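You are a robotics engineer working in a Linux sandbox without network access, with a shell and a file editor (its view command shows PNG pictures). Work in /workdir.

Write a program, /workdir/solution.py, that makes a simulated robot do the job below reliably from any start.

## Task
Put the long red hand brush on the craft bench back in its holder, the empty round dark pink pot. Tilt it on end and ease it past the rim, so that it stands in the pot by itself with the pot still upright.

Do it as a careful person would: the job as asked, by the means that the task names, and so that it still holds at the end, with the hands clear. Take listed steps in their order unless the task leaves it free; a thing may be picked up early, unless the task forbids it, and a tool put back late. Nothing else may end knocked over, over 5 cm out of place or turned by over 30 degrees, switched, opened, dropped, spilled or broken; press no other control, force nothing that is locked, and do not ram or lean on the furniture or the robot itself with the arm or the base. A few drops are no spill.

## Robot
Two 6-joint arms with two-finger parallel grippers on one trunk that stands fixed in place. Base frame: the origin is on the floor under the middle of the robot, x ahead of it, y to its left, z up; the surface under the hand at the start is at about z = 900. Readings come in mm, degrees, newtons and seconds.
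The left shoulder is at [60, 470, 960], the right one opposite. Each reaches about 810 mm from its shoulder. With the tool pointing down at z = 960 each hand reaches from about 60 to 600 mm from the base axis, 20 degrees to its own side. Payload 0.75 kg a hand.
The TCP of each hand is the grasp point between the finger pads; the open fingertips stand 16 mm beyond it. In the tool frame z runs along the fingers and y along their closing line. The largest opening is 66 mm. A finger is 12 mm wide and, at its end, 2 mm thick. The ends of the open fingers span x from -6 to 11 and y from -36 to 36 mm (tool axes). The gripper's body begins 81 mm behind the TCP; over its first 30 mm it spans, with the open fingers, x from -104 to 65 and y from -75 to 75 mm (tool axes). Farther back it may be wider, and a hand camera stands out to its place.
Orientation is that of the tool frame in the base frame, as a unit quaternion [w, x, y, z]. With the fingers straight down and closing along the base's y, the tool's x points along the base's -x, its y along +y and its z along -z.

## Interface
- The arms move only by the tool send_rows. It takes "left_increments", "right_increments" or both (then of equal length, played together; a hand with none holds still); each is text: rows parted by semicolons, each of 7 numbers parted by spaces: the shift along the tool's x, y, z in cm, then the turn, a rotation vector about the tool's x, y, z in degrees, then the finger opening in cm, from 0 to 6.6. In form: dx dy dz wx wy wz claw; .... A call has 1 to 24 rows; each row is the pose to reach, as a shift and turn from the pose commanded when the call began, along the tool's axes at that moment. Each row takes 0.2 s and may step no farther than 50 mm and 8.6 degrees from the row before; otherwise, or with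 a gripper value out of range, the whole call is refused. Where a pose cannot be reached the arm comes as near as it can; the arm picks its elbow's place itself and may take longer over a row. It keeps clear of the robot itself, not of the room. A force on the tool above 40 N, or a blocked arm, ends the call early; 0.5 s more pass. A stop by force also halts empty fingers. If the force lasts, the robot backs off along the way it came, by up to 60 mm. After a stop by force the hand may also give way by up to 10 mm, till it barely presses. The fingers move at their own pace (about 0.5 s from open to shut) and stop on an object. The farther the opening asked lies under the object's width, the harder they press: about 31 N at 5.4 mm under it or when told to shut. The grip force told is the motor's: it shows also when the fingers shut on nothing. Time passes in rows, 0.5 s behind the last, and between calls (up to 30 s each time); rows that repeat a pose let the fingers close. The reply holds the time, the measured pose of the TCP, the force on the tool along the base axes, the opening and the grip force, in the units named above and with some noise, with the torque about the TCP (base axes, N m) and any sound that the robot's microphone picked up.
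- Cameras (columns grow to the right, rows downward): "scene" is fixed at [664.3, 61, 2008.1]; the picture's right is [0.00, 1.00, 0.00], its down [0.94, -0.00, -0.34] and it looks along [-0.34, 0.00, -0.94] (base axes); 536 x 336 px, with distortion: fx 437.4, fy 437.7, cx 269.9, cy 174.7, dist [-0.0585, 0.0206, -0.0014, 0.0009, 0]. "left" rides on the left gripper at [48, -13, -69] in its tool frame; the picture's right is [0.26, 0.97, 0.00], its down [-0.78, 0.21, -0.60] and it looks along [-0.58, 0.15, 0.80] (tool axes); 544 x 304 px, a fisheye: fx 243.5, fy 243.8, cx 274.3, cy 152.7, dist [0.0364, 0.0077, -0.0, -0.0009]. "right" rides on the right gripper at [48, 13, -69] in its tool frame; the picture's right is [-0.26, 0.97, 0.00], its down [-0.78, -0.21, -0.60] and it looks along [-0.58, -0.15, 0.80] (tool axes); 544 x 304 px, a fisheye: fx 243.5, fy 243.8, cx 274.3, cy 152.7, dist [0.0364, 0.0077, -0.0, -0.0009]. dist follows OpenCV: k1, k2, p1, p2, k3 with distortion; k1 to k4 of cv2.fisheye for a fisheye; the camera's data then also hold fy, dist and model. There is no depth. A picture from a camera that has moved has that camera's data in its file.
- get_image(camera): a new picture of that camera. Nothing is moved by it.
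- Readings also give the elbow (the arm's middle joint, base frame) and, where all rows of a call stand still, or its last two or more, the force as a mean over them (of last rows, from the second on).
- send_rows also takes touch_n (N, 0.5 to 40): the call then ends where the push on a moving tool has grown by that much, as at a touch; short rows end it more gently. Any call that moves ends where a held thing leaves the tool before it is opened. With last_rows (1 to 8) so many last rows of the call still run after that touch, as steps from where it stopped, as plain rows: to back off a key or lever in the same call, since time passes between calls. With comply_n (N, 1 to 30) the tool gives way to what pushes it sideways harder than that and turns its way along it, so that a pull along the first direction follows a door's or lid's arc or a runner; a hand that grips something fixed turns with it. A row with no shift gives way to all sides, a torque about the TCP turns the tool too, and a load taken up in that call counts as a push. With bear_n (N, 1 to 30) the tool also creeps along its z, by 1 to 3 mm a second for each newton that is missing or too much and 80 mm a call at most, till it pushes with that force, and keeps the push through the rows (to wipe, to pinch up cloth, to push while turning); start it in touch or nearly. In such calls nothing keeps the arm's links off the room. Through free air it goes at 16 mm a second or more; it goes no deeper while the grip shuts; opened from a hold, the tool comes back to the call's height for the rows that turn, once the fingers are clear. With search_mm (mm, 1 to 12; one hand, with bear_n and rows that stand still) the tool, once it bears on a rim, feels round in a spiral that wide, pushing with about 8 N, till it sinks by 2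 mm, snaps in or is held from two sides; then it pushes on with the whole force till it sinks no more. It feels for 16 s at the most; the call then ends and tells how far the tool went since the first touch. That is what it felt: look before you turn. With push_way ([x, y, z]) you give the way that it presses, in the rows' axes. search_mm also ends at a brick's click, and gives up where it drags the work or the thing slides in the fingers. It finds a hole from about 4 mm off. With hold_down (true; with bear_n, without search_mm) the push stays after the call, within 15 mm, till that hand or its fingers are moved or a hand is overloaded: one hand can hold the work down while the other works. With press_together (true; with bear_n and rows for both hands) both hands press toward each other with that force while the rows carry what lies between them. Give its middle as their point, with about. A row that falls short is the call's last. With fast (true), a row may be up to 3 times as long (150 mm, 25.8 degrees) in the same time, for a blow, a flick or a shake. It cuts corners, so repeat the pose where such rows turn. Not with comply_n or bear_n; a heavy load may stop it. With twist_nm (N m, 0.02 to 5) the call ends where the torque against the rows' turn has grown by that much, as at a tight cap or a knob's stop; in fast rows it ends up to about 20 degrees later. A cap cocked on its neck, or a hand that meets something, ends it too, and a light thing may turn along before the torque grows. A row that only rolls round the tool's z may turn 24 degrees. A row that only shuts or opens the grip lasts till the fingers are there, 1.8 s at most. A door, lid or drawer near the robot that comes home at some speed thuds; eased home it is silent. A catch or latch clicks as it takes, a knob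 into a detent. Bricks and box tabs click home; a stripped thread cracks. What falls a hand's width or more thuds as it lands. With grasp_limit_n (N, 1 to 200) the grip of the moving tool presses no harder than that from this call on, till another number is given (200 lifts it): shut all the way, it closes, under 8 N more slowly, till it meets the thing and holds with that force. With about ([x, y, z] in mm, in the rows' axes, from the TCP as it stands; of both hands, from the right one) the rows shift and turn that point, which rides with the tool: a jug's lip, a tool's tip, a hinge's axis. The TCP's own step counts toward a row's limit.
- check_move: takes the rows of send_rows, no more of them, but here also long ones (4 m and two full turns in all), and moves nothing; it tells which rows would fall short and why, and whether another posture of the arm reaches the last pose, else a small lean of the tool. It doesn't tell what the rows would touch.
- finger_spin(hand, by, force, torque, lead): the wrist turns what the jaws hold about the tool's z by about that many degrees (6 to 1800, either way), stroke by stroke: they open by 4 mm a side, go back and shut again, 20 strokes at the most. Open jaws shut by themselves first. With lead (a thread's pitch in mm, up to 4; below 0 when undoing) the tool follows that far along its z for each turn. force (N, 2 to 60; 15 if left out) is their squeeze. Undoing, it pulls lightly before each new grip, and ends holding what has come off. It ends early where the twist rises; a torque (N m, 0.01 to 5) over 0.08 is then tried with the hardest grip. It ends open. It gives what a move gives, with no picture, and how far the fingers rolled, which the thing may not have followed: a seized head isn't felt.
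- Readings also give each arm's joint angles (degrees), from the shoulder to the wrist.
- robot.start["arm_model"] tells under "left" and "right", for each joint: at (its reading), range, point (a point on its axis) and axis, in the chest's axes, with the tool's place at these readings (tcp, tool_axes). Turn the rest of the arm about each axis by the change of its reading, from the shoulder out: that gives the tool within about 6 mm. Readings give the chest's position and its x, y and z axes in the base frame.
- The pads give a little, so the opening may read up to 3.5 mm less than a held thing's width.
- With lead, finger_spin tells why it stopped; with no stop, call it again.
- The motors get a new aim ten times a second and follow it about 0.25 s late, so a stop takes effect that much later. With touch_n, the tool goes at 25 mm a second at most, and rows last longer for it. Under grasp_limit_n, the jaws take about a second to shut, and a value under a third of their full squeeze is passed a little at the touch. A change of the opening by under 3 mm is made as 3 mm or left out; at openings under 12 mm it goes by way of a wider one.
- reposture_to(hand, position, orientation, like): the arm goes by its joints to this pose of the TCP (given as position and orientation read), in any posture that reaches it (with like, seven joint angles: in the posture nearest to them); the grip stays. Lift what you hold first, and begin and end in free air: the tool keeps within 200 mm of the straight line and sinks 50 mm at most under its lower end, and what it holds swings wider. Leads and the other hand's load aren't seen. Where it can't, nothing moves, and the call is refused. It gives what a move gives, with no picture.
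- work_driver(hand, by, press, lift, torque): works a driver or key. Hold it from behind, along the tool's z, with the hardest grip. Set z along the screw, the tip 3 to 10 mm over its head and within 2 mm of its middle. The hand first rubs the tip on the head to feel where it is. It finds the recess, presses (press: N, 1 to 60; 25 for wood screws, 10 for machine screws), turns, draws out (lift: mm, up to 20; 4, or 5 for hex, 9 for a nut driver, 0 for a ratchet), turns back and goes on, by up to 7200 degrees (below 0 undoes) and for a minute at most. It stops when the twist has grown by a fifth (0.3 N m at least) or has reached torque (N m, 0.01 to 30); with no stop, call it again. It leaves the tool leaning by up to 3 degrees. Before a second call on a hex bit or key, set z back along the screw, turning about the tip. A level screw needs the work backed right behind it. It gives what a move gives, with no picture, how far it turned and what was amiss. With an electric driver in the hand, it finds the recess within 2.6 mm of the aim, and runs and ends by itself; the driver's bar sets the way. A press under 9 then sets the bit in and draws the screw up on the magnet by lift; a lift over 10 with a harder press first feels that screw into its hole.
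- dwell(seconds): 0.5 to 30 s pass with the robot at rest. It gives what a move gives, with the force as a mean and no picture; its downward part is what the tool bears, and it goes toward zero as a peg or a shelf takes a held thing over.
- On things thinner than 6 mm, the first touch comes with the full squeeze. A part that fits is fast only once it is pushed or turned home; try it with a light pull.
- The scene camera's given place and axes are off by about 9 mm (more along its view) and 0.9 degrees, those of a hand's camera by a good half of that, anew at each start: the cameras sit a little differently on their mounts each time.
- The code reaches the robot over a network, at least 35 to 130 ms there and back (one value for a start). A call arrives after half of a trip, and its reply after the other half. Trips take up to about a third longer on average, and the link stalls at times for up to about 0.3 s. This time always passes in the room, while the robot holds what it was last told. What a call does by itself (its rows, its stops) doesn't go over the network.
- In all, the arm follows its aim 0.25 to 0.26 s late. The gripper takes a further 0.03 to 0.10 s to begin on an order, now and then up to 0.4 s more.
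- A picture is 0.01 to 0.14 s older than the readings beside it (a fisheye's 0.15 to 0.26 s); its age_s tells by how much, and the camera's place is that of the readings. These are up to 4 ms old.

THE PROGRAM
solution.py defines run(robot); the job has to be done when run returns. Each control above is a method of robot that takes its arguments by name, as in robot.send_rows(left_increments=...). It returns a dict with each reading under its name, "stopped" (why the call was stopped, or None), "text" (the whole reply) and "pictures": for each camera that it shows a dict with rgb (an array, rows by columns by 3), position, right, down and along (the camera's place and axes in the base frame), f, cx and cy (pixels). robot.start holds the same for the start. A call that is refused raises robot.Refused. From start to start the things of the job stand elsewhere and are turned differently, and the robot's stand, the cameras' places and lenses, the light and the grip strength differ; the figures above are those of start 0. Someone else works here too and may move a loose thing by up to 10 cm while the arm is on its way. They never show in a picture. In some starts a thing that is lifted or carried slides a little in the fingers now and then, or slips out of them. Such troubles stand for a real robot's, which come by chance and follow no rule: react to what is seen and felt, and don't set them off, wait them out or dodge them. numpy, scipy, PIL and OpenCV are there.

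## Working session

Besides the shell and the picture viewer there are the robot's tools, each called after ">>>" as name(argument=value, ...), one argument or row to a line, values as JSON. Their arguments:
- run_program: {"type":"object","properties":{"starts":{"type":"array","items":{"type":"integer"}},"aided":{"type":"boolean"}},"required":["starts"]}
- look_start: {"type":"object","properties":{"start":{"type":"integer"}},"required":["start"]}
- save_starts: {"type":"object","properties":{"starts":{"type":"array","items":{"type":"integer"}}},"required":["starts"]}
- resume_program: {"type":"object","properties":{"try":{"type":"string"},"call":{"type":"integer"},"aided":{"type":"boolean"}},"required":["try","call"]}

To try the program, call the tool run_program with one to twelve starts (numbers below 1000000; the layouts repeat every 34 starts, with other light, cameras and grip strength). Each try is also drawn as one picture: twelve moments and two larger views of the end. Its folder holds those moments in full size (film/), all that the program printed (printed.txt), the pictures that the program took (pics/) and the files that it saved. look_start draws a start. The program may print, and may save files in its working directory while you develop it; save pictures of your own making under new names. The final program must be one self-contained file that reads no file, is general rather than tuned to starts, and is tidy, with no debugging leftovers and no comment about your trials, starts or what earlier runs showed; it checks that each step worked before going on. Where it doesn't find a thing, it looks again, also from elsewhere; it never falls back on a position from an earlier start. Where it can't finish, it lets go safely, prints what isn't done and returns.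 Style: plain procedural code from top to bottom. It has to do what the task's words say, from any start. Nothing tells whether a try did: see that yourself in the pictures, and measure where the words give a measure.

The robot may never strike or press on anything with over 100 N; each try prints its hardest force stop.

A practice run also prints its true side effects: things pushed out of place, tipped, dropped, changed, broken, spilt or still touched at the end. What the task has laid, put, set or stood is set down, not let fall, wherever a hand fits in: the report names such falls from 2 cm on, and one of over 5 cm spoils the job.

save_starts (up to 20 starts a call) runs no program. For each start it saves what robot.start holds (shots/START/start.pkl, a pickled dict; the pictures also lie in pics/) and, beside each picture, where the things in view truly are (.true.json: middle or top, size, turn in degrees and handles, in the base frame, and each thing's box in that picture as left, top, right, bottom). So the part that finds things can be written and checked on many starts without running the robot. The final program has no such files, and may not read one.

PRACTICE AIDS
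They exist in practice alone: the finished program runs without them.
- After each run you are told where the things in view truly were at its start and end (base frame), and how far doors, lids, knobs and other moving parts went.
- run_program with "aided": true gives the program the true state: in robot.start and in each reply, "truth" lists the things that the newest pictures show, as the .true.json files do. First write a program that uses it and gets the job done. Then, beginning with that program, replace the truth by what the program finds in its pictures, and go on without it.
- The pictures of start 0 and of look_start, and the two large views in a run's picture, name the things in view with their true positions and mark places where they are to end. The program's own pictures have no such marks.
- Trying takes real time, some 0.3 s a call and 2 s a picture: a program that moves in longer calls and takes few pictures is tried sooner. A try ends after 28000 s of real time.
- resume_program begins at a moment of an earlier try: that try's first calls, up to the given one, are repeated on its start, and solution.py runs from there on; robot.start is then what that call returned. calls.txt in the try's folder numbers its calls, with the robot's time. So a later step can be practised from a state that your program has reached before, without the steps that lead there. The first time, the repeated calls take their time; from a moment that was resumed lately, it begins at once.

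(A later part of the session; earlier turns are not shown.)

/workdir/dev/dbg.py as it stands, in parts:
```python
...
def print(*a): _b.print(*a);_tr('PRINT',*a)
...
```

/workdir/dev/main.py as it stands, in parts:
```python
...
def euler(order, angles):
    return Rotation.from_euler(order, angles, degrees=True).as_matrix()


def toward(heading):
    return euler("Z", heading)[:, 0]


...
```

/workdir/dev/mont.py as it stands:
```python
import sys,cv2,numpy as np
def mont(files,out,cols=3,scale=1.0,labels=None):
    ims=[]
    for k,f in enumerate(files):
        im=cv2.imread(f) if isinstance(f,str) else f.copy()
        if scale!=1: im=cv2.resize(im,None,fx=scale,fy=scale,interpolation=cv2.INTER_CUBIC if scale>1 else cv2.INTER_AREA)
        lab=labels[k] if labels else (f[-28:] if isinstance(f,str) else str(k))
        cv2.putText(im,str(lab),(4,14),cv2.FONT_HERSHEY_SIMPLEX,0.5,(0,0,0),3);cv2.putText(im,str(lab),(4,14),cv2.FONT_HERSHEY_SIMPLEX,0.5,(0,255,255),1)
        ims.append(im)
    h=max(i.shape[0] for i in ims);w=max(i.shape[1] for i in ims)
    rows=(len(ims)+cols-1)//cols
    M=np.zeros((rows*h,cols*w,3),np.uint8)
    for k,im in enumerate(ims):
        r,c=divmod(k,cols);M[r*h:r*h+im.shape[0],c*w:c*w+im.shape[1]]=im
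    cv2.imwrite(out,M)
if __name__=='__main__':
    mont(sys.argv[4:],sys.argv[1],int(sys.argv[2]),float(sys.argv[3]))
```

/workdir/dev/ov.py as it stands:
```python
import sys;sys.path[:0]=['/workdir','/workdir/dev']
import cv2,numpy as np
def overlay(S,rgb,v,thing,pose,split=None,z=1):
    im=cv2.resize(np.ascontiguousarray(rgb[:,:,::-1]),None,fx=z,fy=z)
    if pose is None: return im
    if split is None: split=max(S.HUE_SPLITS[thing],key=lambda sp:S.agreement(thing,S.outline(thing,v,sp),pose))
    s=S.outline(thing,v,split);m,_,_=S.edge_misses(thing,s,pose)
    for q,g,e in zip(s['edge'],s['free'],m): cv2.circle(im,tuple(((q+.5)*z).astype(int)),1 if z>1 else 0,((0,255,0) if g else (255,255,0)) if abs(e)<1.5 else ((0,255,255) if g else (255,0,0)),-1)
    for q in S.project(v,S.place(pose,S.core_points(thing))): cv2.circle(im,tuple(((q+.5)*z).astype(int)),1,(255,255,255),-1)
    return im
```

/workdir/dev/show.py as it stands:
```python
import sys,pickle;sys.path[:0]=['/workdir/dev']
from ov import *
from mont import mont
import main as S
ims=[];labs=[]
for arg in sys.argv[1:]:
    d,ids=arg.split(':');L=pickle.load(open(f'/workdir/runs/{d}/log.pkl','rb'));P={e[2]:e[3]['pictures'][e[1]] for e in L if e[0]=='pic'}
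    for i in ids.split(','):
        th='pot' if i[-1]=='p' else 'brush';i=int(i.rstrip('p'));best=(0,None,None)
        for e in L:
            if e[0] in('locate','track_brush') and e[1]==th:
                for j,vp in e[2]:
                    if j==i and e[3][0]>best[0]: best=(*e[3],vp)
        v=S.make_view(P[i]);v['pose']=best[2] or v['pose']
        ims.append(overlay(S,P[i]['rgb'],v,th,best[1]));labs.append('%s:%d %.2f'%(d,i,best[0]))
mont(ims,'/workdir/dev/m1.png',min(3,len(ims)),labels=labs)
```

>>> run_program(
  starts=[64,65,66,67,68,69,70,71,72,73],
)

```text
start 64: the program ran to its end; ended at 144 s after 93 calls; force stops 0; side effects: none; picture: runs/016_start64/film.png
truly, at the start (base frame, mm): hand brush middle [464.0, -224.0, 939.0], turned 154.0 degrees; pen pot middle [450.0, 100.0, 955.0], turned 180.0 degrees; paint dauber middle [430.0, 300.0, 955.0], turned 180.0 degrees
truly, at the end (base frame, mm): hand brush middle [442.0, 93.0, 1046.0], turned -164.0 degrees; pen pot middle [450.0, 100.0, 955.0], turned 180.0 degrees; paint dauber middle [430.0, 300.0, 955.0], turned 180.0 degrees; blunt yellow pencil middle [643.0, 12.0, 903.0], turned -90.0 degrees; blunt green pencil middle [642.0, -18.0, 903.0], turned -90.0 degrees; wedding card middle [635.0, 380.0, 900.0], turned -89.0 degrees
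truly, parts that move: stamp drawer slides from 0 (shut) to 396 (open) mm: 0 at the start, 0 to 0 on the way, 0 at the end; shavings tray slides from 0 (shut) to 70 (open) mm: 0 at the start, 0 to 0 on the way, 0 at the end; embossing mill bed slides from 0 (shut) to 220 (open) mm: 0 at the start, 0 to 0 on the way, 0 at the end; embossing mill crank turns from 0 (shut) to 720 (open) degrees: 0 at the start, 0 to 0 on the way, 0 at the end
Done: the brush stands in the pot.

start 65: the program ran to its end; ended at 124 s after 85 calls; force stops 0; side effects: none; picture: runs/016_start65/film.png
truly, at the start (base frame, mm): hand brush middle [479.0, -192.0, 939.0], turned -21.0 degrees; pen pot middle [500.0, 100.0, 955.0], turned 180.0 degrees; paint dauber middle [480.0, 300.0, 955.0], turned 180.0 degrees
truly, at the end (base frame, mm): hand brush middle [493.0, 95.0, 1046.0], turned -151.0 degrees; pen pot middle [500.0, 100.0, 955.0], turned -180.0 degrees; paint dauber middle [480.0, 300.0, 955.0], turned 180.0 degrees; blunt yellow pencil middle [693.0, 12.0, 903.0], turned -90.0 degrees; blunt green pencil middle [692.0, -18.0, 903.0], turned -90.0 degrees
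truly, parts that move: stamp drawer slides from 0 (shut) to 396 (open) mm: 0 at the start, 0 to 0 on the way, 0 at the end; embossing mill bed slides from 0 (shut) to 220 (open) mm: 0 at the start, 0 to 0 on the way, 0 at the end; embossing mill crank turns from 0 (shut) to 720 (open) degrees: 0 at the start, 0 to 0 on the way, 0 at the end
Done: the brush stands in the pot.

start 66: the program ran to its end; ended at 150 s after 103 calls; force stops 0; side effects: none; picture: runs/016_start66/film.png
truly, at the start (base frame, mm): hand brush middle [390.0, -316.0, 939.0], turned 43.0 degrees; pen pot middle [450.0, 100.0, 955.0], turned -180.0 degrees; paint dauber middle [430.0, 300.0, 955.0], turned 180.0 degrees
truly, at the end (base frame, mm): hand brush middle [443.0, 91.0, 1046.0], turned -148.0 degrees; pen pot middle [449.0, 99.0, 955.0], turned 180.0 degrees; paint dauber middle [430.0, 300.0, 955.0], turned 180.0 degrees; blunt yellow pencil middle [643.0, 12.0, 903.0], turned -90.0 degrees; blunt green pencil middle [643.0, -18.0, 903.0], turned -90.0 degrees; wedding card middle [635.0, 380.0, 900.0], turned -89.0 degrees
truly, parts that move: stamp drawer slides from 0 (shut) to 396 (open) mm: 0 at the start, 0 to 0 on the way, 0 at the end; embossing mill bed slides from 0 (shut) to 220 (open) mm: 0 at the start, 0 to 0 on the way, 0 at the end; embossing mill crank turns from 0 (shut) to 720 (open) degrees: 0 at the start, 0 to 0 on the way, 0 at the end
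Done: the brush stands in the pot.

start 67: the program ran to its end; ended at 202 s after 142 calls; force stops 0; side effects: none; picture: runs/016_start67/film.png
truly, at the start (base frame, mm): hand brush middle [534.0, -119.0, 939.0], turned -178.0 degrees; pen pot middle [450.0, 100.0, 955.0], turned 180.0 degrees; paint dauber middle [430.0, 300.0, 955.0], turned 180.0 degrees
truly, at the end (base frame, mm): hand brush middle [444.0, 94.0, 1046.0], turned -158.0 degrees; pen pot middle [450.0, 100.0, 955.0], turned -180.0 degrees; paint dauber middle [430.0, 300.0, 955.0], turned 180.0 degrees; blunt yellow pencil middle [643.0, 12.0, 903.0], turned -90.0 degrees; blunt green pencil middle [642.0, -18.0, 903.0], turned -90.0 degrees; wedding card middle [635.0, 380.0, 900.0], turned -89.0 degrees
truly, parts that move: embossing mill bed slides from 0 (shut) to 220 (open) mm: 0 at the start, 0 to 0 on the way, 0 at the end; embossing mill crank turns from 0 (shut) to 720 (open) degrees: 0 at the start, 0 to 0 on the way, 0 at the end; shavings tray slides from 0 (shut) to 70 (open) mm: 0 at the start, 0 to 0 on the way, 0 at the end; stamp drawer slides from 0 (shut) to 396 (open) mm: 0 at the start, 0 to 0 on the way, 0 at the end; sharpener crank turns from 0 (shut) to 360 (open) degrees: 0 at the start, 0 to 0 on the way, 0 at the end
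Done: the brush stands in the pot.

start 68: the program ran to its end; ended at 136 s after 86 calls; force stops 0; side effects: none; picture: runs/016_start68/film.png
truly, at the start (base frame, mm): hand brush middle [442.0, -303.0, 939.0], turned 58.0 degrees; pen pot middle [450.0, 50.0, 955.0], turned -180.0 degrees; paint dauber middle [430.0, 250.0, 955.0], turned 180.0 degrees
truly, at the end (base frame, mm): hand brush middle [441.0, 51.0, 1046.0], turned -127.0 degrees; pen pot middle [450.0, 50.0, 955.0], turned -180.0 degrees; paint dauber middle [430.0, 250.0, 955.0], turned 180.0 degrees; blunt yellow pencil middle [643.0, -38.0, 903.0], turned -90.0 degrees; blunt green pencil middle [643.0, -68.0, 903.0], turned -90.0 degrees
truly, parts that move: stamp drawer slides from 0 (shut) to 396 (open) mm: 0 at the start, 0 to 0 on the way, 0 at the end; embossing mill bed slides from 0 (shut) to 220 (open) mm: 0 at the start, 0 to 0 on the way, 0 at the end; embossing mill crank turns from 0 (shut) to 720 (open) degrees: 0 at the start, 0 to 0 on the way, 0 at the end
Done: the brush stands in the pot.

start 69: the program ran to its end; ended at 133 s after 84 calls; force stops 0; side effects: none; picture: runs/016_start69/film.png
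truly, at the start (base frame, mm): hand brush middle [376.0, -222.0, 939.0], turned 3.0 degrees; pen pot middle [400.0, 100.0, 955.0], turned 180.0 degrees; paint dauber middle [380.0, 300.0, 955.0], turned 180.0 degrees; wedding card middle [585.0, 380.0, 900.0], turned -89.0 degrees; lecture notes middle [610.0, 575.0, 903.0], turned -90.0 degrees
truly, at the end (base frame, mm): hand brush middle [393.0, 97.0, 1046.0], turned -130.0 degrees; pen pot middle [400.0, 100.0, 955.0], turned -180.0 degrees; paint dauber middle [380.0, 300.0, 955.0], turned 180.0 degrees; wedding card middle [585.0, 380.0, 900.0], turned -89.0 degrees; blunt yellow pencil middle [593.0, 12.0, 903.0], turned -90.0 degrees; blunt green pencil middle [592.0, -18.0, 903.0], turned -90.0 degrees; lecture notes middle [610.0, 575.0, 903.0], turned -90.0 degrees
truly, parts that move: stamp drawer slides from 0 (shut) to 396 (open) mm: 0 at the start, 0 to 0 on the way, 0 at the end; embossing mill bed slides from 0 (shut) to 220 (open) mm: 0 at the start, 0 to 0 on the way, 0 at the end; embossing mill crank turns from 0 (shut) to 720 (open) degrees: 0 at the start, 0 to 0 on the way, 0 at the end
Done: the brush stands in the pot.

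start 70: the program ran to its end; ended at 137 s after 85 calls; force stops 0; side effects: none; picture: runs/016_start70/film.png
truly, at the start (base frame, mm): hand brush middle [545.0, -191.0, 939.0], turned -109.0 degrees; pen pot middle [450.0, 100.0, 955.0], turned 180.0 degrees; paint dauber middle [430.0, 300.0, 955.0], turned 180.0 degrees
truly, at the end (base frame, mm): hand brush middle [444.0, 94.0, 1046.0], turned -151.0 degrees; pen pot middle [450.0, 100.0, 955.0], turned -180.0 degrees; paint dauber middle [430.0, 300.0, 955.0], turned 180.0 degrees; blunt yellow pencil middle [643.0, 12.0, 903.0], turned -90.0 degrees; blunt green pencil middle [642.0, -18.0, 903.0], turned -90.0 degrees; wedding card middle [635.0, 380.0, 900.0], turned -89.0 degrees
truly, parts that move: stamp drawer slides from 0 (shut) to 396 (open) mm: 0 at the start, 0 to 0 on the way, 0 at the end; shavings tray slides from 0 (shut) to 70 (open) mm: 0 at the start, 0 to 0 on the way, 0 at the end; sharpener crank turns from 0 (shut) to 360 (open) degrees: 0 at the start, 0 to 0 on the way, 0 at the end; embossing mill crank turns from 0 (shut) to 720 (open) degrees: 0 at the start, 0 to 0 on the way, 0 at the end; embossing mill bed slides from 0 (shut) to 220 (open) mm: 0 at the start, 0 to 0 on the way, 0 at the end
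Done: the brush stands in the pot.

start 71: the program ran to its end; ended at 136 s after 84 calls; force stops 0; side effects: none; picture: runs/016_start71/film.png
truly, at the start (base frame, mm): hand brush middle [447.0, -234.0, 939.0], turned 30.0 degrees; pen pot middle [450.0, 100.0, 955.0], turned 180.0 degrees; paint dauber middle [430.0, 300.0, 955.0], turned 180.0 degrees
truly, at the end (base frame, mm): hand brush middle [444.0, 95.0, 1046.0], turned -146.0 degrees; pen pot middle [450.0, 100.0, 955.0], turned 180.0 degrees; paint dauber middle [430.0, 300.0, 955.0], turned 180.0 degrees; blunt yellow pencil middle [643.0, 12.0, 903.0], turned -90.0 degrees; blunt green pencil middle [642.0, -18.0, 903.0], turned -90.0 degrees; wedding card middle [635.0, 380.0, 900.0], turned -89.0 degrees
truly, parts that move: stamp drawer slides from 0 (shut) to 396 (open) mm: 0 at the start, 0 to 0 on the way, 0 at the end; shavings tray slides from 0 (shut) to 70 (open) mm: 0 at the start, 0 to 0 on the way, 0 at the end; embossing mill bed slides from 0 (shut) to 220 (open) mm: 0 at the start, 0 to 0 on the way, 0 at the end; embossing mill crank turns from 0 (shut) to 720 (open) degrees: 0 at the start, 0 to 0 on the way, 0 at the end
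Done: the brush stands in the pot.

start 72: the program ran to its end; ended at 180 s after 121 calls; force stops 0; side effects: none; picture: runs/016_start72/film.png
truly, at the start (base frame, mm): hand brush middle [625.0, -137.0, 939.0], turned -172.0 degrees; pen pot middle [450.0, 50.0, 955.0], turned -180.0 degrees; paint dauber middle [430.0, 250.0, 955.0], turned 180.0 degrees
truly, at the end (base frame, mm): hand brush middle [444.0, 45.0, 1046.0], turned -155.0 degrees; pen pot middle [450.0, 50.0, 955.0], turned -180.0 degrees; paint dauber middle [430.0, 250.0, 955.0], turned 180.0 degrees; blunt yellow pencil middle [643.0, -38.0, 903.0], turned -90.0 degrees; blunt green pencil middle [643.0, -68.0, 903.0], turned -90.0 degrees
truly, parts that move: shavings tray slides from 0 (shut) to 70 (open) mm: 0 at the start, 0 to 0 on the way, 0 at the end; embossing mill crank turns from 0 (shut) to 720 (open) degrees: 0 at the start, 0 to 0 on the way, 0 at the end; embossing mill bed slides from 0 (shut) to 220 (open) mm: 0 at the start, 0 to 0 on the way, 0 at the end; sharpener crank turns from 0 (shut) to 360 (open) degrees: 0 at the start, 0 to 0 on the way, 0 at the end; stamp drawer slides from 0 (shut) to 396 (open) mm: 0 at the start, 0 to 0 on the way, 0 at the end
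Done: the brush stands in the pot.

start 73: the program ran to its end; ended at 131 s after 89 calls; force stops 0; side effects: none; picture: runs/016_start73/film.png
truly, at the start (base frame, mm): hand brush middle [416.0, -217.0, 939.0], turned -83.0 degrees; pen pot middle [500.0, 50.0, 955.0], turned 180.0 degrees; paint dauber middle [480.0, 250.0, 955.0], turned 180.0 degrees
truly, at the end (base frame, mm): hand brush middle [495.0, 46.0, 1046.0], turned -163.0 degrees; pen pot middle [500.0, 50.0, 955.0], turned -180.0 degrees; paint dauber middle [480.0, 250.0, 955.0], turned 180.0 degrees; blunt yellow pencil middle [692.0, -38.0, 903.0], turned -90.0 degrees; blunt green pencil middle [692.0, -68.0, 903.0], turned -90.0 degrees
truly, parts that move: stamp drawer slides from 0 (shut) to 396 (open) mm: 0 at the start, 0 to 0 on the way, 0 at the end; embossing mill bed slides from 0 (shut) to 220 (open) mm: 0 at the start, 0 to 0 on the way, 0 at the end; embossing mill crank turns from 0 (shut) to 720 (open) degrees: 0 at the start, 0 to 0 on the way, 0 at the end
Done: the brush stands in the pot.
```

View /workdir/runs/016_start67/film.png

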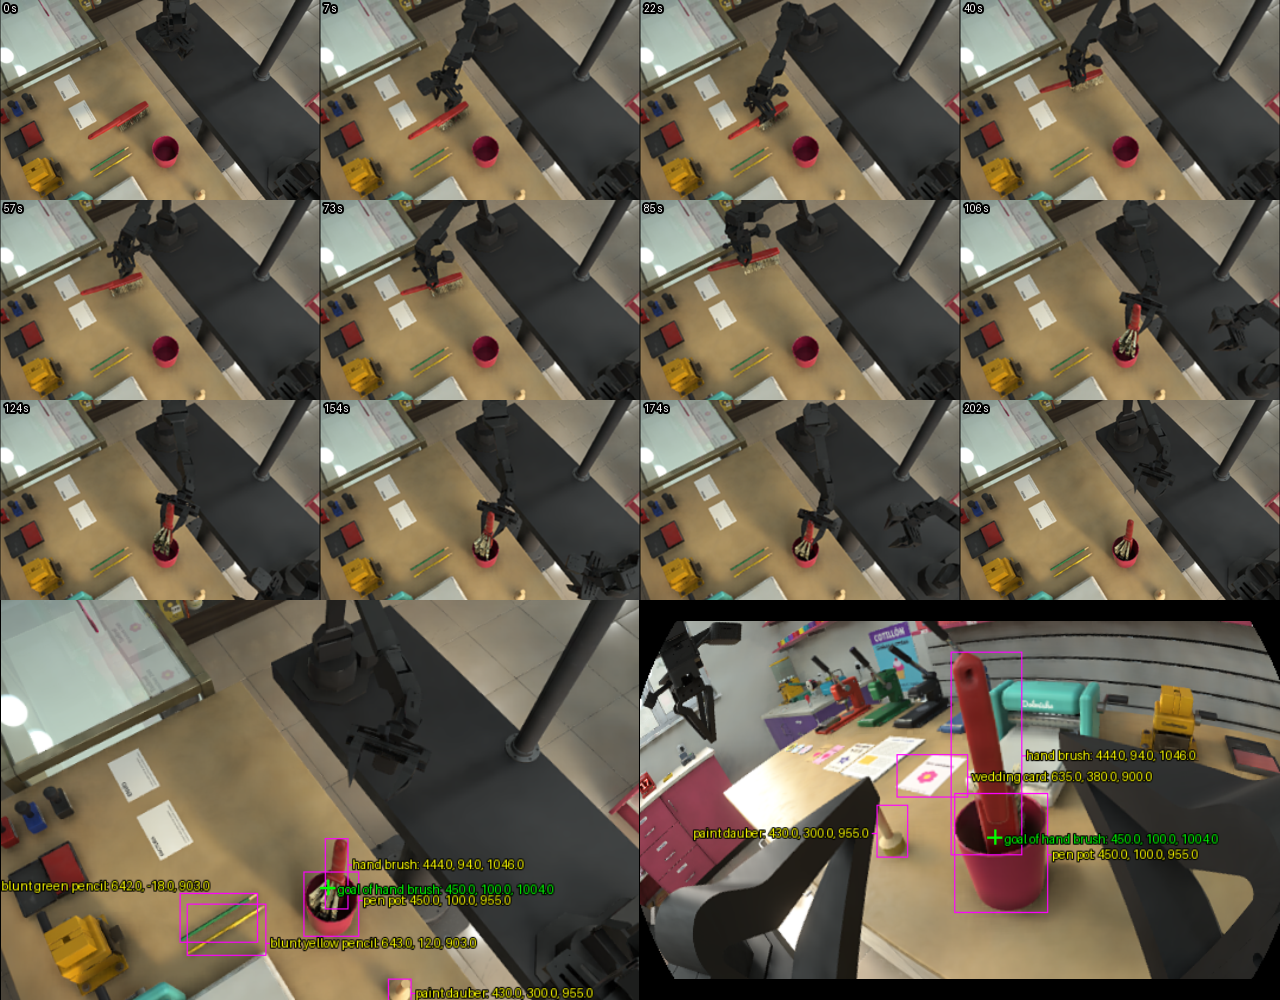

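```bash
cd /workdir; grep -v '  m[0-9]' runs/015_start10/trace.txt | sed -n 1,140p | cut -c1-170
```

```text
   0.8 > search
   0.8 pic 0 scene
   0.8 < locate pot 0.80 [469, 97, 904][0, 0, 1]
   0.8 < search  [469, 97, 904][0, 0, 1]
   0.8 > search
   0.8 pic 1 scene
   0.8 < locate brush 0.80 [427, -139, 900][39, 1, 0]
   0.8 < search  [427, -139, 900][39, 1, 0]
   0.8 > pick_up
   0.8 < choose_grip  [3, 0, 53][180, 0, 180] True
   5.5 pic 2 right
   5.5 < locate brush 0.61 [406, -145, 894][42, 5, 1]
   5.5 < track_brush  0.58 [407, -144, 894][42, 6, 0]
   5.5 < choose_grip  [3, 0, 53][180, 0, 180] True
   9.7 pic 3 right
   9.7 < locate brush 0.60 [405, -140, 892][41, 4, 2]
   9.7 < track_brush  0.61 [405, -140, 892][41, 4, 2]
  13.5 pic 4 right
  13.5 < locate brush 0.60 [405, -139, 894][41, 4, 4]
  13.5 < track_brush  0.61 [404, -138, 894][41, 4, 4]
  23.3 < pick_up  True
  27.2 > turn_on_end
  30.4 PRINT DROP turn 10 24 [452.8, -165.2, 1144.6]
  35.5 PRINT Trouble: the brush slipped out of the fingers
  35.5 > free_hand
  35.5 > let_go
  44.5 > search
  44.5 pic 5 scene
  44.5 < locate pot 0.79 [469, 97, 904][0, 0, 1]
  44.5 < search  [469, 97, 904][0, 0, 1]
  44.5 > search
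  44.5 pic 6 scene
  44.5 < locate brush 0.47 [659, -149, 969][170, 0, -180]
  44.5 pic 7 right
  44.5 < locate brush 0.56 [624, -172, 970][171, 0, 180]
  53.2 pic 8 scene
  53.2 < locate brush 0.48 [661, -149, 969][171, 0, -180]
  53.2 pic 9 right
  53.2 < locate brush 0.72 [585, -140, 972][174, 1, 180]
  62.0 pic 10 scene
  62.0 < locate brush 0.46 [661, -149, 969][171, 0, -180]
  62.0 pic 11 right
  62.0 < locate brush 0.51 [605, -153, 970][176, 0, 180]
  67.6 pic 12 scene
  67.6 < locate brush 0.44 [662, -149, 969][170, 0, -180]
  67.6 pic 13 right
  67.6 < locate brush 0.16 [321, 36, 913][43, 1, 90]
  67.6 < search  [585, -140, 972][174, 1, 180]
  67.6 > pick_up
  67.6 < choose_grip  [33, 0, 50][0, 20, 180] False
  74.0 pic 14 right
  74.0 < locate brush 0.13 [761, -221, 923][104, -2, 89]
  74.0 < track_brush  0.14 [586, -140, 978][171, 3, 180]
  74.0 PRINT Trouble: the brush is not under the hand
  74.0 > free_hand
  76.7 > search
  76.7 pic 15 scene
  76.7 < locate pot 0.79 [469, 97, 904][0, 0, 1]
  76.7 < search  [469, 97, 904][0, 0, 1]
  76.7 > search
  76.7 pic 16 scene
  76.7 < locate brush 0.38 [608, -140, 972][170, 1, -180]
  76.7 pic 17 right
  76.7 < locate brush 0.28 [797, -376, 916][-73, 2, -89]
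  85.7 pic 18 scene
  85.7 < locate brush 0.47 [662, -150, 970][171, 0, -180]
  85.7 pic 19 right
  85.7 < locate brush 0.72 [589, -138, 971][174, 0, 180]
  94.1 pic 20 scene
  94.1 < locate brush 0.47 [661, -149, 969][170, 0, -180]
  94.1 pic 21 right
  94.1 < locate brush 0.51 [613, -151, 968][176, 0, 180]
  99.3 pic 22 scene
  99.3 < locate brush 0.44 [661, -150, 969][171, 0, -180]
  99.3 pic 23 right
  99.3 < locate brush 0.17 [373, 10, 973][-137, 0, 180]
  99.3 < search  [589, -138, 971][174, 0, 180]
  99.3 > pick_up
  99.3 < choose_grip  [33, 0, 50][0, 20, 180] False
 105.1 pic 24 right
 105.1 < locate brush 0.14 [755, -225, 923][105, -2, 88]
 105.1 < track_brush  0.14 [589, -140, 976][171, 3, -180]
 105.1 PRINT Trouble: the brush is not under the hand
 105.1 > free_hand
 108.0 > search
 108.0 pic 25 scene
 108.0 < locate pot 0.79 [468, 97, 904][0, 0, 1]
 108.0 < search  [468, 97, 904][0, 0, 1]
 108.0 > search
 108.0 pic 26 scene
 108.0 < locate brush 0.34 [606, -142, 972][172, 1, -180]
 108.0 pic 27 right
 108.0 < locate brush 0.25 [794, -370, 916][-74, 2, -89]
 117.6 pic 28 scene
 117.6 < locate brush 0.45 [662, -149, 969][170, 0, -180]
 117.6 pic 29 right
 117.6 < locate brush 0.73 [586, -139, 972][174, 0, 180]
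 126.3 pic 30 scene
 126.3 < locate brush 0.47 [661, -149, 969][171, 0, -180]
 126.3 pic 31 right
 126.3 < locate brush 0.23 [503, -144, 974][-10, -1, -180]
 132.1 pic 32 scene
 132.1 < locate brush 0.45 [661, -149, 969][170, 0, -180]
 132.1 pic 33 right
 132.1 < locate brush 0.16 [377, 12, 973][-138, 0, 180]
 132.1 < search  [586, -139, 972][174, 0, 180]
 132.1 > pick_up
 132.1 < choose_grip  [33, 0, 50][0, 20, 180] False
 138.3 pic 34 right
 138.3 < locate brush 0.10 [756, -230, 923][107, -1, 89]
 138.3 < track_brush  0.12 [586, -141, 977][171, 3, 180]
 138.3 PRINT Trouble: the brush is not under the hand
 138.3 > free_hand
 140.9 > search
 140.9 pic 35 scene
 140.9 < locate pot 0.80 [468, 97, 904][0, 0, 0]
 140.9 < search  [468, 97, 904][0, 0, 0]
 140.9 > search
 140.9 pic 36 scene
 140.9 < locate brush 0.38 [602, -138, 972][170, 1, -180]
 140.9 pic 37 right
 140.9 < locate brush 0.31 [796, -376, 917][-73, 2, -89]
 149.5 pic 38 scene
 149.5 < locate brush 0.44 [662, -149, 969][171, 0, -180]
 149.5 pic 39 right
 149.5 < locate brush 0.73 [586, -139, 972][174, 0, 180]
 157.6 pic 40 scene
 157.6 < locate brush 0.47 [662, -149, 970][171, 0, -180]
 157.6 pic 41 right
 157.6 < locate brush 0.48 [601, -153, 972][176, 0, 180]
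 162.8 pic 42 scene
 162.8 < locate brush 0.43 [662, -149, 969][170, 0, -180]
 162.8 pic 43 right
 162.8 < locate brush 0.17 [314, 36, 918][-136, 0, -90]
 162.8 < search  [586, -139, 972][174, 0, 180]
 162.8 > pick_up
 162.8 < choose_grip  [33, 0, 50][0, 20, 180] False
 168.7 pic 44 right
 168.7 < locate brush 0.14 [757, -228, 923][106, -2, 89]
 168.7 < track_brush  0.11 [586, -138, 977][172, 4, 180]
```

```bash
cd /workdir; python dev/show.py 015_start10:8,9,14 015_start20:8,9,10 ; grep -v '  m[0-9]' runs/015_start20/trace.txt | sed -n 20,75p | cut -c1-170
```

```text
  14.2 < track_brush  0.54 [353, -169, 906][93, 3, 2]
  21.9 < pick_up  True
  25.7 > turn_on_end
  25.7 PRINT DROP lift 5 12 [355.6, -162.8, 1050.6]
  29.6 PRINT Trouble: the brush slipped out of the fingers
  29.6 > free_hand
  29.6 > let_go
  36.4 > search
  36.4 pic 5 scene
  36.4 < locate pot 0.87 [448, 126, 902][0, 0, 0]
  36.4 < search  [448, 126, 902][0, 0, 0]
  36.4 > search
  36.4 pic 6 scene
  36.4 < locate brush 0.08 [360, 134, 967][172, 0, -180]
  36.4 pic 7 right
  36.4 < locate brush 0.19 [425, 71, 919][60, 0, 90]
  42.6 pic 8 scene
  42.6 < locate brush 0.80 [323, -193, 969][89, 0, -180]
  42.6 < search  [323, -193, 969][89, 0, -180]
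  42.6 > pick_up
  42.6 < choose_grip  [3, 0, 50][180, 0, 180] True
  48.8 pic 9 right
  48.8 < locate brush 0.00 None
  48.8 < track_brush  0.12 [325, -196, 970][90, 0, -180]
  48.8 PRINT Trouble: the brush is not under the hand
  48.8 > free_hand
  51.2 > search
  51.2 pic 10 scene
  51.2 < locate pot 0.87 [448, 126, 902][0, 0, 0]
  51.2 < search  [448, 126, 902][0, 0, 0]
  51.2 > search
  51.2 pic 11 scene
  51.2 < locate brush 0.07 [364, 137, 966][170, 1, -180]
  51.2 pic 12 right
  51.2 < locate brush 0.27 [477, 168, 922][55, 0, 90]
  57.0 pic 13 scene
  57.0 < locate brush 0.80 [323, -193, 969][89, 0, 180]
  57.0 < search  [323, -193, 969][89, 0, 180]
  57.0 > pick_up
  57.0 < choose_grip  [3, 0, 50][180, 0, 180] True
  63.1 pic 14 right
  63.1 < locate brush 0.00 None
  63.1 < track_brush  0.12 [325, -196, 970][89, 1, 180]
  63.1 PRINT Trouble: the brush is not under the hand
  63.1 > free_hand
  65.5 > search
  65.5 pic 15 scene
  65.5 < locate pot 0.86 [448, 126, 902][0, 0, 0]
  65.5 < search  [448, 126, 902][0, 0, 0]
  65.5 > search
  65.5 pic 16 scene
  65.5 < locate brush 0.07 [362, 129, 967][-180, 1, 180]
  65.5 pic 17 right
  65.5 < locate brush 0.22 [474, 162, 927][53, -1, 90]
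  71.5 pic 18 scene
  71.5 < locate brush 0.80 [323, -193, 970][89, 0, 180]
```

View /workdir/dev/m1.png

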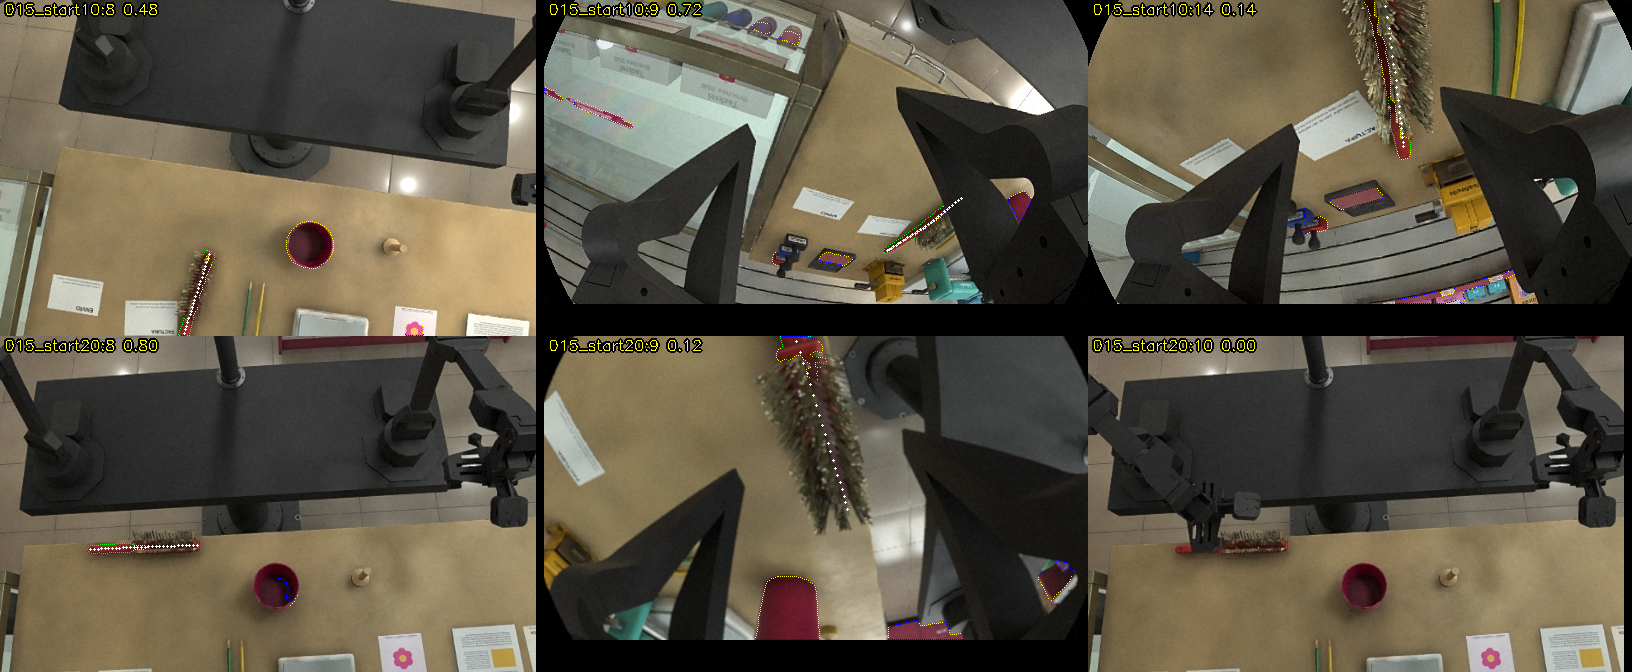

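```bash
cd /workdir; cat > dev/stale.py <<'E'

# dev only: first estimates are made out of date, as if the things had been moved after the look
import random as _rd
_se=search;_once=set()
def search(state,thing):
    p=_se(state,thing)
    if thing in _once: return p
    _once.add(thing);d=_rd.uniform(60,100)*toward(_rd.uniform(0,360));a=_rd.uniform(-30,30)*(thing=='brush')
    print('STALE',thing,d.round().tolist(),round(a))
    return p[0]+d,euler('Z',a)@p[1]
E
cat dev/main.py dev/dbg.py dev/stale.py > solution.py
```

```text
(no output)
```

>>> run_program(
  starts=[0,1,2,3,4,5,6,7,8,9],
  aided=true,
)

```text
start 0: the program ran to its end; ended at 148 s after 100 calls; force stops 0; side effects: none; picture: runs/017_start0/film.png
truly, at the start (base frame, mm): hand brush middle [442.0, -303.0, 939.0], turned 58.0 degrees; pen pot middle [450.0, 50.0, 955.0], turned 180.0 degrees; paint dauber middle [430.0, 250.0, 955.0], turned 180.0 degrees
truly, at the end (base frame, mm): hand brush middle [441.0, 49.0, 1046.0], turned -132.0 degrees; pen pot middle [450.0, 50.0, 955.0], turned -180.0 degrees; paint dauber middle [430.0, 250.0, 955.0], turned 180.0 degrees; blunt yellow pencil middle [642.0, -38.0, 903.0], turned -90.0 degrees; blunt green pencil middle [642.0, -68.0, 903.0], turned -90.0 degrees
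truly, parts that move: stamp drawer slides from 0 (shut) to 396 (open) mm: 0 at the start, 0 to 0 on the way, 0 at the end; sharpener crank turns from 0 (shut) to 360 (open) degrees: 0 at the start, 0 to 0 on the way, 0 at the end; shavings tray slides from 0 (shut) to 70 (open) mm: 0 at the start, 0 to 0 on the way, 0 at the end; embossing mill bed slides from 0 (shut) to 220 (open) mm: 0 at the start, 0 to 0 on the way, 0 at the end; embossing mill crank turns from 0 (shut) to 720 (open) degrees: 0 at the start, 0 to 0 on the way, 0 at the end
STALE pot [-31.0, -51.0, 0.0] 0
STALE brush [81.0, -5.0, 0.0] 24
Done: the brush stands in the pot.

start 1: the program ran to its end; ended at 155 s after 106 calls; force stops 0; side effects: none; picture: runs/017_start1/film.png
truly, at the start (base frame, mm): hand brush middle [376.0, -222.0, 939.0], turned 3.0 degrees; pen pot middle [400.0, 100.0, 955.0], turned -180.0 degrees; paint dauber middle [380.0, 300.0, 955.0], turned 180.0 degrees; wedding card middle [585.0, 380.0, 900.0], turned -89.0 degrees; lecture notes middle [610.0, 575.0, 903.0], turned -90.0 degrees
truly, at the end (base frame, mm): hand brush middle [392.0, 96.0, 1046.0], turned -140.0 degrees; pen pot middle [400.0, 100.0, 955.0], turned -180.0 degrees; paint dauber middle [380.0, 300.0, 955.0], turned 180.0 degrees; blunt yellow pencil middle [593.0, 12.0, 903.0], turned -90.0 degrees; wedding card middle [585.0, 380.0, 900.0], turned -89.0 degrees; blunt green pencil middle [593.0, -18.0, 903.0], turned -90.0 degrees; lecture notes middle [610.0, 575.0, 903.0], turned -90.0 degrees
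truly, parts that move: stamp drawer slides from 0 (shut) to 396 (open) mm: 0 at the start, 0 to 0 on the way, 0 at the end; embossing mill crank turns from 0 (shut) to 720 (open) degrees: 0 at the start, 0 to 0 on the way, 0 at the end; embossing mill bed slides from 0 (shut) to 220 (open) mm: 0 at the start, 0 to 0 on the way, 0 at the end
STALE pot [48.0, 37.0, 0.0] 0
STALE brush [-4.0, 76.0, 0.0] -15
Done: the brush stands in the pot.

start 2: the program ran to its end; ended at 157 s after 96 calls; force stops 0; side effects: none; picture: runs/017_start2/film.png
truly, at the start (base frame, mm): hand brush middle [545.0, -191.0, 939.0], turned -109.0 degrees; pen pot middle [450.0, 100.0, 955.0], turned 180.0 degrees; paint dauber middle [430.0, 300.0, 955.0], turned 180.0 degrees
truly, at the end (base frame, mm): hand brush middle [443.0, 94.0, 1046.0], turned -149.0 degrees; pen pot middle [450.0, 99.0, 955.0], turned 180.0 degrees; paint dauber middle [430.0, 300.0, 955.0], turned 180.0 degrees; blunt yellow pencil middle [643.0, 12.0, 903.0], turned -90.0 degrees; blunt green pencil middle [642.0, -18.0, 903.0], turned -90.0 degrees; wedding card middle [635.0, 380.0, 900.0], turned -89.0 degrees
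truly, parts that move: shavings tray slides from 0 (shut) to 70 (open) mm: 0 at the start, 0 to 0 on the way, 0 at the end; sharpener crank turns from 0 (shut) to 360 (open) degrees: 0 at the start, 0 to 0 on the way, 0 at the end; stamp drawer slides from 0 (shut) to 396 (open) mm: 0 at the start, 0 to 0 on the way, 0 at the end; embossing mill crank turns from 0 (shut) to 720 (open) degrees: 0 at the start, 0 to 0 on the way, 0 at the end; embossing mill bed slides from 0 (shut) to 220 (open) mm: 0 at the start, 0 to 0 on the way, 0 at the end
STALE pot [57.0, -41.0, 0.0] 0
STALE brush [65.0, -2.0, 0.0] 8
Done: the brush stands in the pot.

start 3: the program ran to its end; ended at 142 s after 102 calls; force stops 0; side effects: none; picture: runs/017_start3/film.png
truly, at the start (base frame, mm): hand brush middle [447.0, -234.0, 939.0], turned 30.0 degrees; pen pot middle [450.0, 100.0, 955.0], turned 180.0 degrees; paint dauber middle [430.0, 300.0, 955.0], turned 180.0 degrees
truly, at the end (base frame, mm): hand brush middle [444.0, 93.0, 1046.0], turned -161.0 degrees; pen pot middle [450.0, 100.0, 955.0], turned 180.0 degrees; paint dauber middle [430.0, 300.0, 955.0], turned 180.0 degrees; blunt yellow pencil middle [643.0, 12.0, 903.0], turned -90.0 degrees; blunt green pencil middle [642.0, -18.0, 903.0], turned -90.0 degrees; wedding card middle [635.0, 380.0, 900.0], turned -89.0 degrees
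truly, parts that move: stamp drawer slides from 0 (shut) to 396 (open) mm: 0 at the start, 0 to 0 on the way, 0 at the end; shavings tray slides from 0 (shut) to 70 (open) mm: 0 at the start, 0 to 0 on the way, 0 at the end; embossing mill bed slides from 0 (shut) to 220 (open) mm: 0 at the start, 0 to 0 on the way, 0 at the end; embossing mill crank turns from 0 (shut) to 720 (open) degrees: 0 at the start, 0 to 0 on the way, 0 at the end
STALE pot [-4.0, -69.0, 0.0] 0
STALE brush [-65.0, 7.0, 0.0] -17
Done: the brush stands in the pot.

start 4: the program ran to its end; ended at 186 s after 124 calls; force stops 0; side effects: none; picture: runs/017_start4/film.png
truly, at the start (base frame, mm): hand brush middle [625.0, -137.0, 939.0], turned -172.0 degrees; pen pot middle [450.0, 50.0, 955.0], turned -180.0 degrees; paint dauber middle [430.0, 250.0, 955.0], turned 180.0 degrees
truly, at the end (base frame, mm): hand brush middle [443.0, 45.0, 1046.0], turned -150.0 degrees; pen pot middle [450.0, 50.0, 955.0], turned -180.0 degrees; paint dauber middle [430.0, 250.0, 955.0], turned 180.0 degrees; blunt yellow pencil middle [643.0, -38.0, 903.0], turned -90.0 degrees; blunt green pencil middle [643.0, -68.0, 903.0], turned -90.0 degrees
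truly, parts that move: stamp drawer slides from 0 (shut) to 396 (open) mm: 0 at the start, 0 to 0 on the way, 0 at the end; shavings tray slides from 0 (shut) to 70 (open) mm: 0 at the start, 0 to 0 on the way, 0 at the end; embossing mill crank turns from 0 (shut) to 720 (open) degrees: 0 at the start, 0 to 0 on the way, 0 at the end; embossing mill bed slides from 0 (shut) to 220 (open) mm: 0 at the start, 0 to 0 on the way, 0 at the end; sharpener crank turns from 0 (shut) to 360 (open) degrees: 0 at the start, 0 to 0 on the way, 0 at the end
STALE pot [78.0, -27.0, 0.0] 0
STALE brush [-89.0, -43.0, 0.0] -19
Trouble: the brush is not under the hand
Done: the brush stands in the pot.

start 5: the program ran to its end; ended at 127 s after 81 calls; force stops 0; side effects: none; picture: runs/017_start5/film.png
truly, at the start (base frame, mm): hand brush middle [417.0, -217.0, 939.0], turned -83.0 degrees; pen pot middle [500.0, 50.0, 955.0], turned -180.0 degrees; paint dauber middle [480.0, 250.0, 955.0], turned 180.0 degrees
truly, at the end (base frame, mm): hand brush middle [494.0, 49.0, 1046.0], turned -153.0 degrees; pen pot middle [500.0, 50.0, 955.0], turned -180.0 degrees; paint dauber middle [480.0, 250.0, 955.0], turned 180.0 degrees; blunt yellow pencil middle [693.0, -38.0, 903.0], turned -90.0 degrees; blunt green pencil middle [693.0, -68.0, 903.0], turned -90.0 degrees
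truly, parts that move: stamp drawer slides from 0 (shut) to 396 (open) mm: 0 at the start, 0 to 0 on the way, 0 at the end; embossing mill bed slides from 0 (shut) to 220 (open) mm: 0 at the start, 0 to 0 on the way, 0 at the end; embossing mill crank turns from 0 (shut) to 720 (open) degrees: 0 at the start, 0 to 0 on the way, 0 at the end
STALE pot [48.0, -64.0, 0.0] 0
STALE brush [20.0, 65.0, 0.0] -27
Done: the brush stands in the pot.

start 6: the program ran to its end; ended at 147 s after 95 calls; force stops 0; side effects: none; picture: runs/017_start6/film.png
truly, at the start (base frame, mm): hand brush middle [508.0, -346.0, 939.0], turned 79.0 degrees; pen pot middle [450.0, 100.0, 955.0], turned -180.0 degrees; paint dauber middle [430.0, 300.0, 955.0], turned 180.0 degrees
truly, at the end (base frame, mm): hand brush middle [444.0, 93.0, 1046.0], turned -149.0 degrees; pen pot middle [450.0, 100.0, 955.0], turned -180.0 degrees; paint dauber middle [430.0, 300.0, 955.0], turned 180.0 degrees; blunt yellow pencil middle [643.0, 12.0, 903.0], turned -90.0 degrees; blunt green pencil middle [643.0, -18.0, 903.0], turned -90.0 degrees; wedding card middle [635.0, 380.0, 900.0], turned -89.0 degrees
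truly, parts that move: stamp drawer slides from 0 (shut) to 396 (open) mm: 0 at the start, 0 to 0 on the way, 0 at the end; sharpener crank turns from 0 (shut) to 360 (open) degrees: 0 at the start, 0 to 0 on the way, 0 at the end; shavings tray slides from 0 (shut) to 70 (open) mm: 0 at the start, 0 to 0 on the way, 0 at the end; embossing mill bed slides from 0 (shut) to 220 (open) mm: 0 at the start, 0 to 0 on the way, 0 at the end; embossing mill crank turns from 0 (shut) to 720 (open) degrees: 0 at the start, 0 to 0 on the way, 0 at the end
STALE pot [61.0, -25.0, 0.0] 0
STALE brush [75.0, -20.0, 0.0] 13
Done: the brush stands in the pot.

start 7: the program ran to its end; ended at 179 s after 125 calls; force stops 0; side effects: none; picture: runs/017_start7/film.png
truly, at the start (base frame, mm): hand brush middle [409.0, -201.0, 939.0], turned -154.0 degrees; pen pot middle [400.0, 150.0, 955.0], turned 180.0 degrees; paint dauber middle [380.0, 350.0, 955.0], turned 180.0 degrees; wedding card middle [585.0, 430.0, 900.0], turned -89.0 degrees
truly, at the end (base frame, mm): hand brush middle [392.0, 147.0, 1046.0], turned -138.0 degrees; pen pot middle [400.0, 150.0, 955.0], turned 180.0 degrees; paint dauber middle [380.0, 350.0, 955.0], turned 180.0 degrees; wedding card middle [585.0, 430.0, 900.0], turned -89.0 degrees; blunt yellow pencil middle [593.0, 62.0, 903.0], turned -90.0 degrees; blunt green pencil middle [593.0, 32.0, 903.0], turned -90.0 degrees; lecture notes middle [610.0, 625.0, 903.0], turned -90.0 degrees
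truly, parts that move: stamp drawer slides from 0 (shut) to 396 (open) mm: 0 at the start, 0 to 0 on the way, 0 at the end; shavings tray slides from 0 (shut) to 70 (open) mm: 0 at the start, 0 to 0 on the way, 0 at the end; embossing mill bed slides from 0 (shut) to 220 (open) mm: 0 at the start, 0 to 0 on the way, 0 at the end; embossing mill crank turns from 0 (shut) to 720 (open) degrees: 0 at the start, 0 to 0 on the way, 0 at the end
STALE pot [-60.0, -35.0, 0.0] 0
STALE brush [9.0, -74.0, 0.0] -16
Done: the brush stands in the pot.

start 8: the program ran to its end; ended at 130 s after 87 calls; force stops 0; side effects: none; picture: runs/017_start8/film.png
truly, at the start (base frame, mm): hand brush middle [511.0, -216.0, 939.0], turned 94.0 degrees; pen pot middle [450.0, 50.0, 955.0], turned 180.0 degrees; paint dauber middle [430.0, 250.0, 955.0], turned 180.0 degrees
truly, at the end (base frame, mm): hand brush middle [444.0, 44.0, 1046.0], turned -151.0 degrees; pen pot middle [450.0, 50.0, 955.0], turned 180.0 degrees; paint dauber middle [430.0, 250.0, 955.0], turned 180.0 degrees; blunt yellow pencil middle [642.0, -38.0, 903.0], turned -90.0 degrees; blunt green pencil middle [642.0, -68.0, 903.0], turned -90.0 degrees
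truly, parts that move: stamp drawer slides from 0 (shut) to 396 (open) mm: 0 at the start, 0 to 0 on the way, 0 at the end; shavings tray slides from 0 (shut) to 70 (open) mm: 0 at the start, 0 to 0 on the way, 0 at the end; embossing mill crank turns from 0 (shut) to 720 (open) degrees: 0 at the start, 0 to 0 on the way, 0 at the end; embossing mill bed slides from 0 (shut) to 220 (open) mm: 0 at the start, 0 to 0 on the way, 0 at the end; sharpener crank turns from 0 (shut) to 360 (open) degrees: 0 at the start, 0 to 0 on the way, 0 at the end
STALE pot [-58.0, -33.0, 0.0] 0
STALE brush [-97.0, 13.0, 0.0] 23
Done: the brush stands in the pot.

start 9: the program ran to its end; ended at 150 s after 103 calls; force stops 0; side effects: none; picture: runs/017_start9/film.png
truly, at the start (base frame, mm): hand brush middle [491.0, -336.0, 939.0], turned 76.0 degrees; pen pot middle [450.0, 50.0, 955.0], turned 180.0 degrees; paint dauber middle [430.0, 250.0, 955.0], turned 180.0 degrees
truly, at the end (base frame, mm): hand brush middle [441.0, 48.0, 1046.0], turned -133.0 degrees; pen pot middle [450.0, 50.0, 955.0], turned 180.0 degrees; paint dauber middle [430.0, 250.0, 955.0], turned 180.0 degrees; blunt yellow pencil middle [642.0, -38.0, 903.0], turned -90.0 degrees; blunt green pencil middle [642.0, -68.0, 903.0], turned -90.0 degrees
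truly, parts that move: stamp drawer slides from 0 (shut) to 396 (open) mm: 0 at the start, 0 to 0 on the way, 0 at the end; shavings tray slides from 0 (shut) to 70 (open) mm: 0 at the start, 0 to 0 on the way, 0 at the end; sharpener crank turns from 0 (shut) to 360 (open) degrees: 0 at the start, 0 to 0 on the way, 0 at the end; embossing mill bed slides from 0 (shut) to 220 (open) mm: 0 at the start, 0 to 0 on the way, 0 at the end; embossing mill crank turns from 0 (shut) to 720 (open) degrees: 0 at the start, 0 to 0 on the way, 0 at the end
STALE pot [76.0, -4.0, 0.0] 0
STALE brush [-26.0, -96.0, 0.0] -8
Done: the brush stands in the pot.
```

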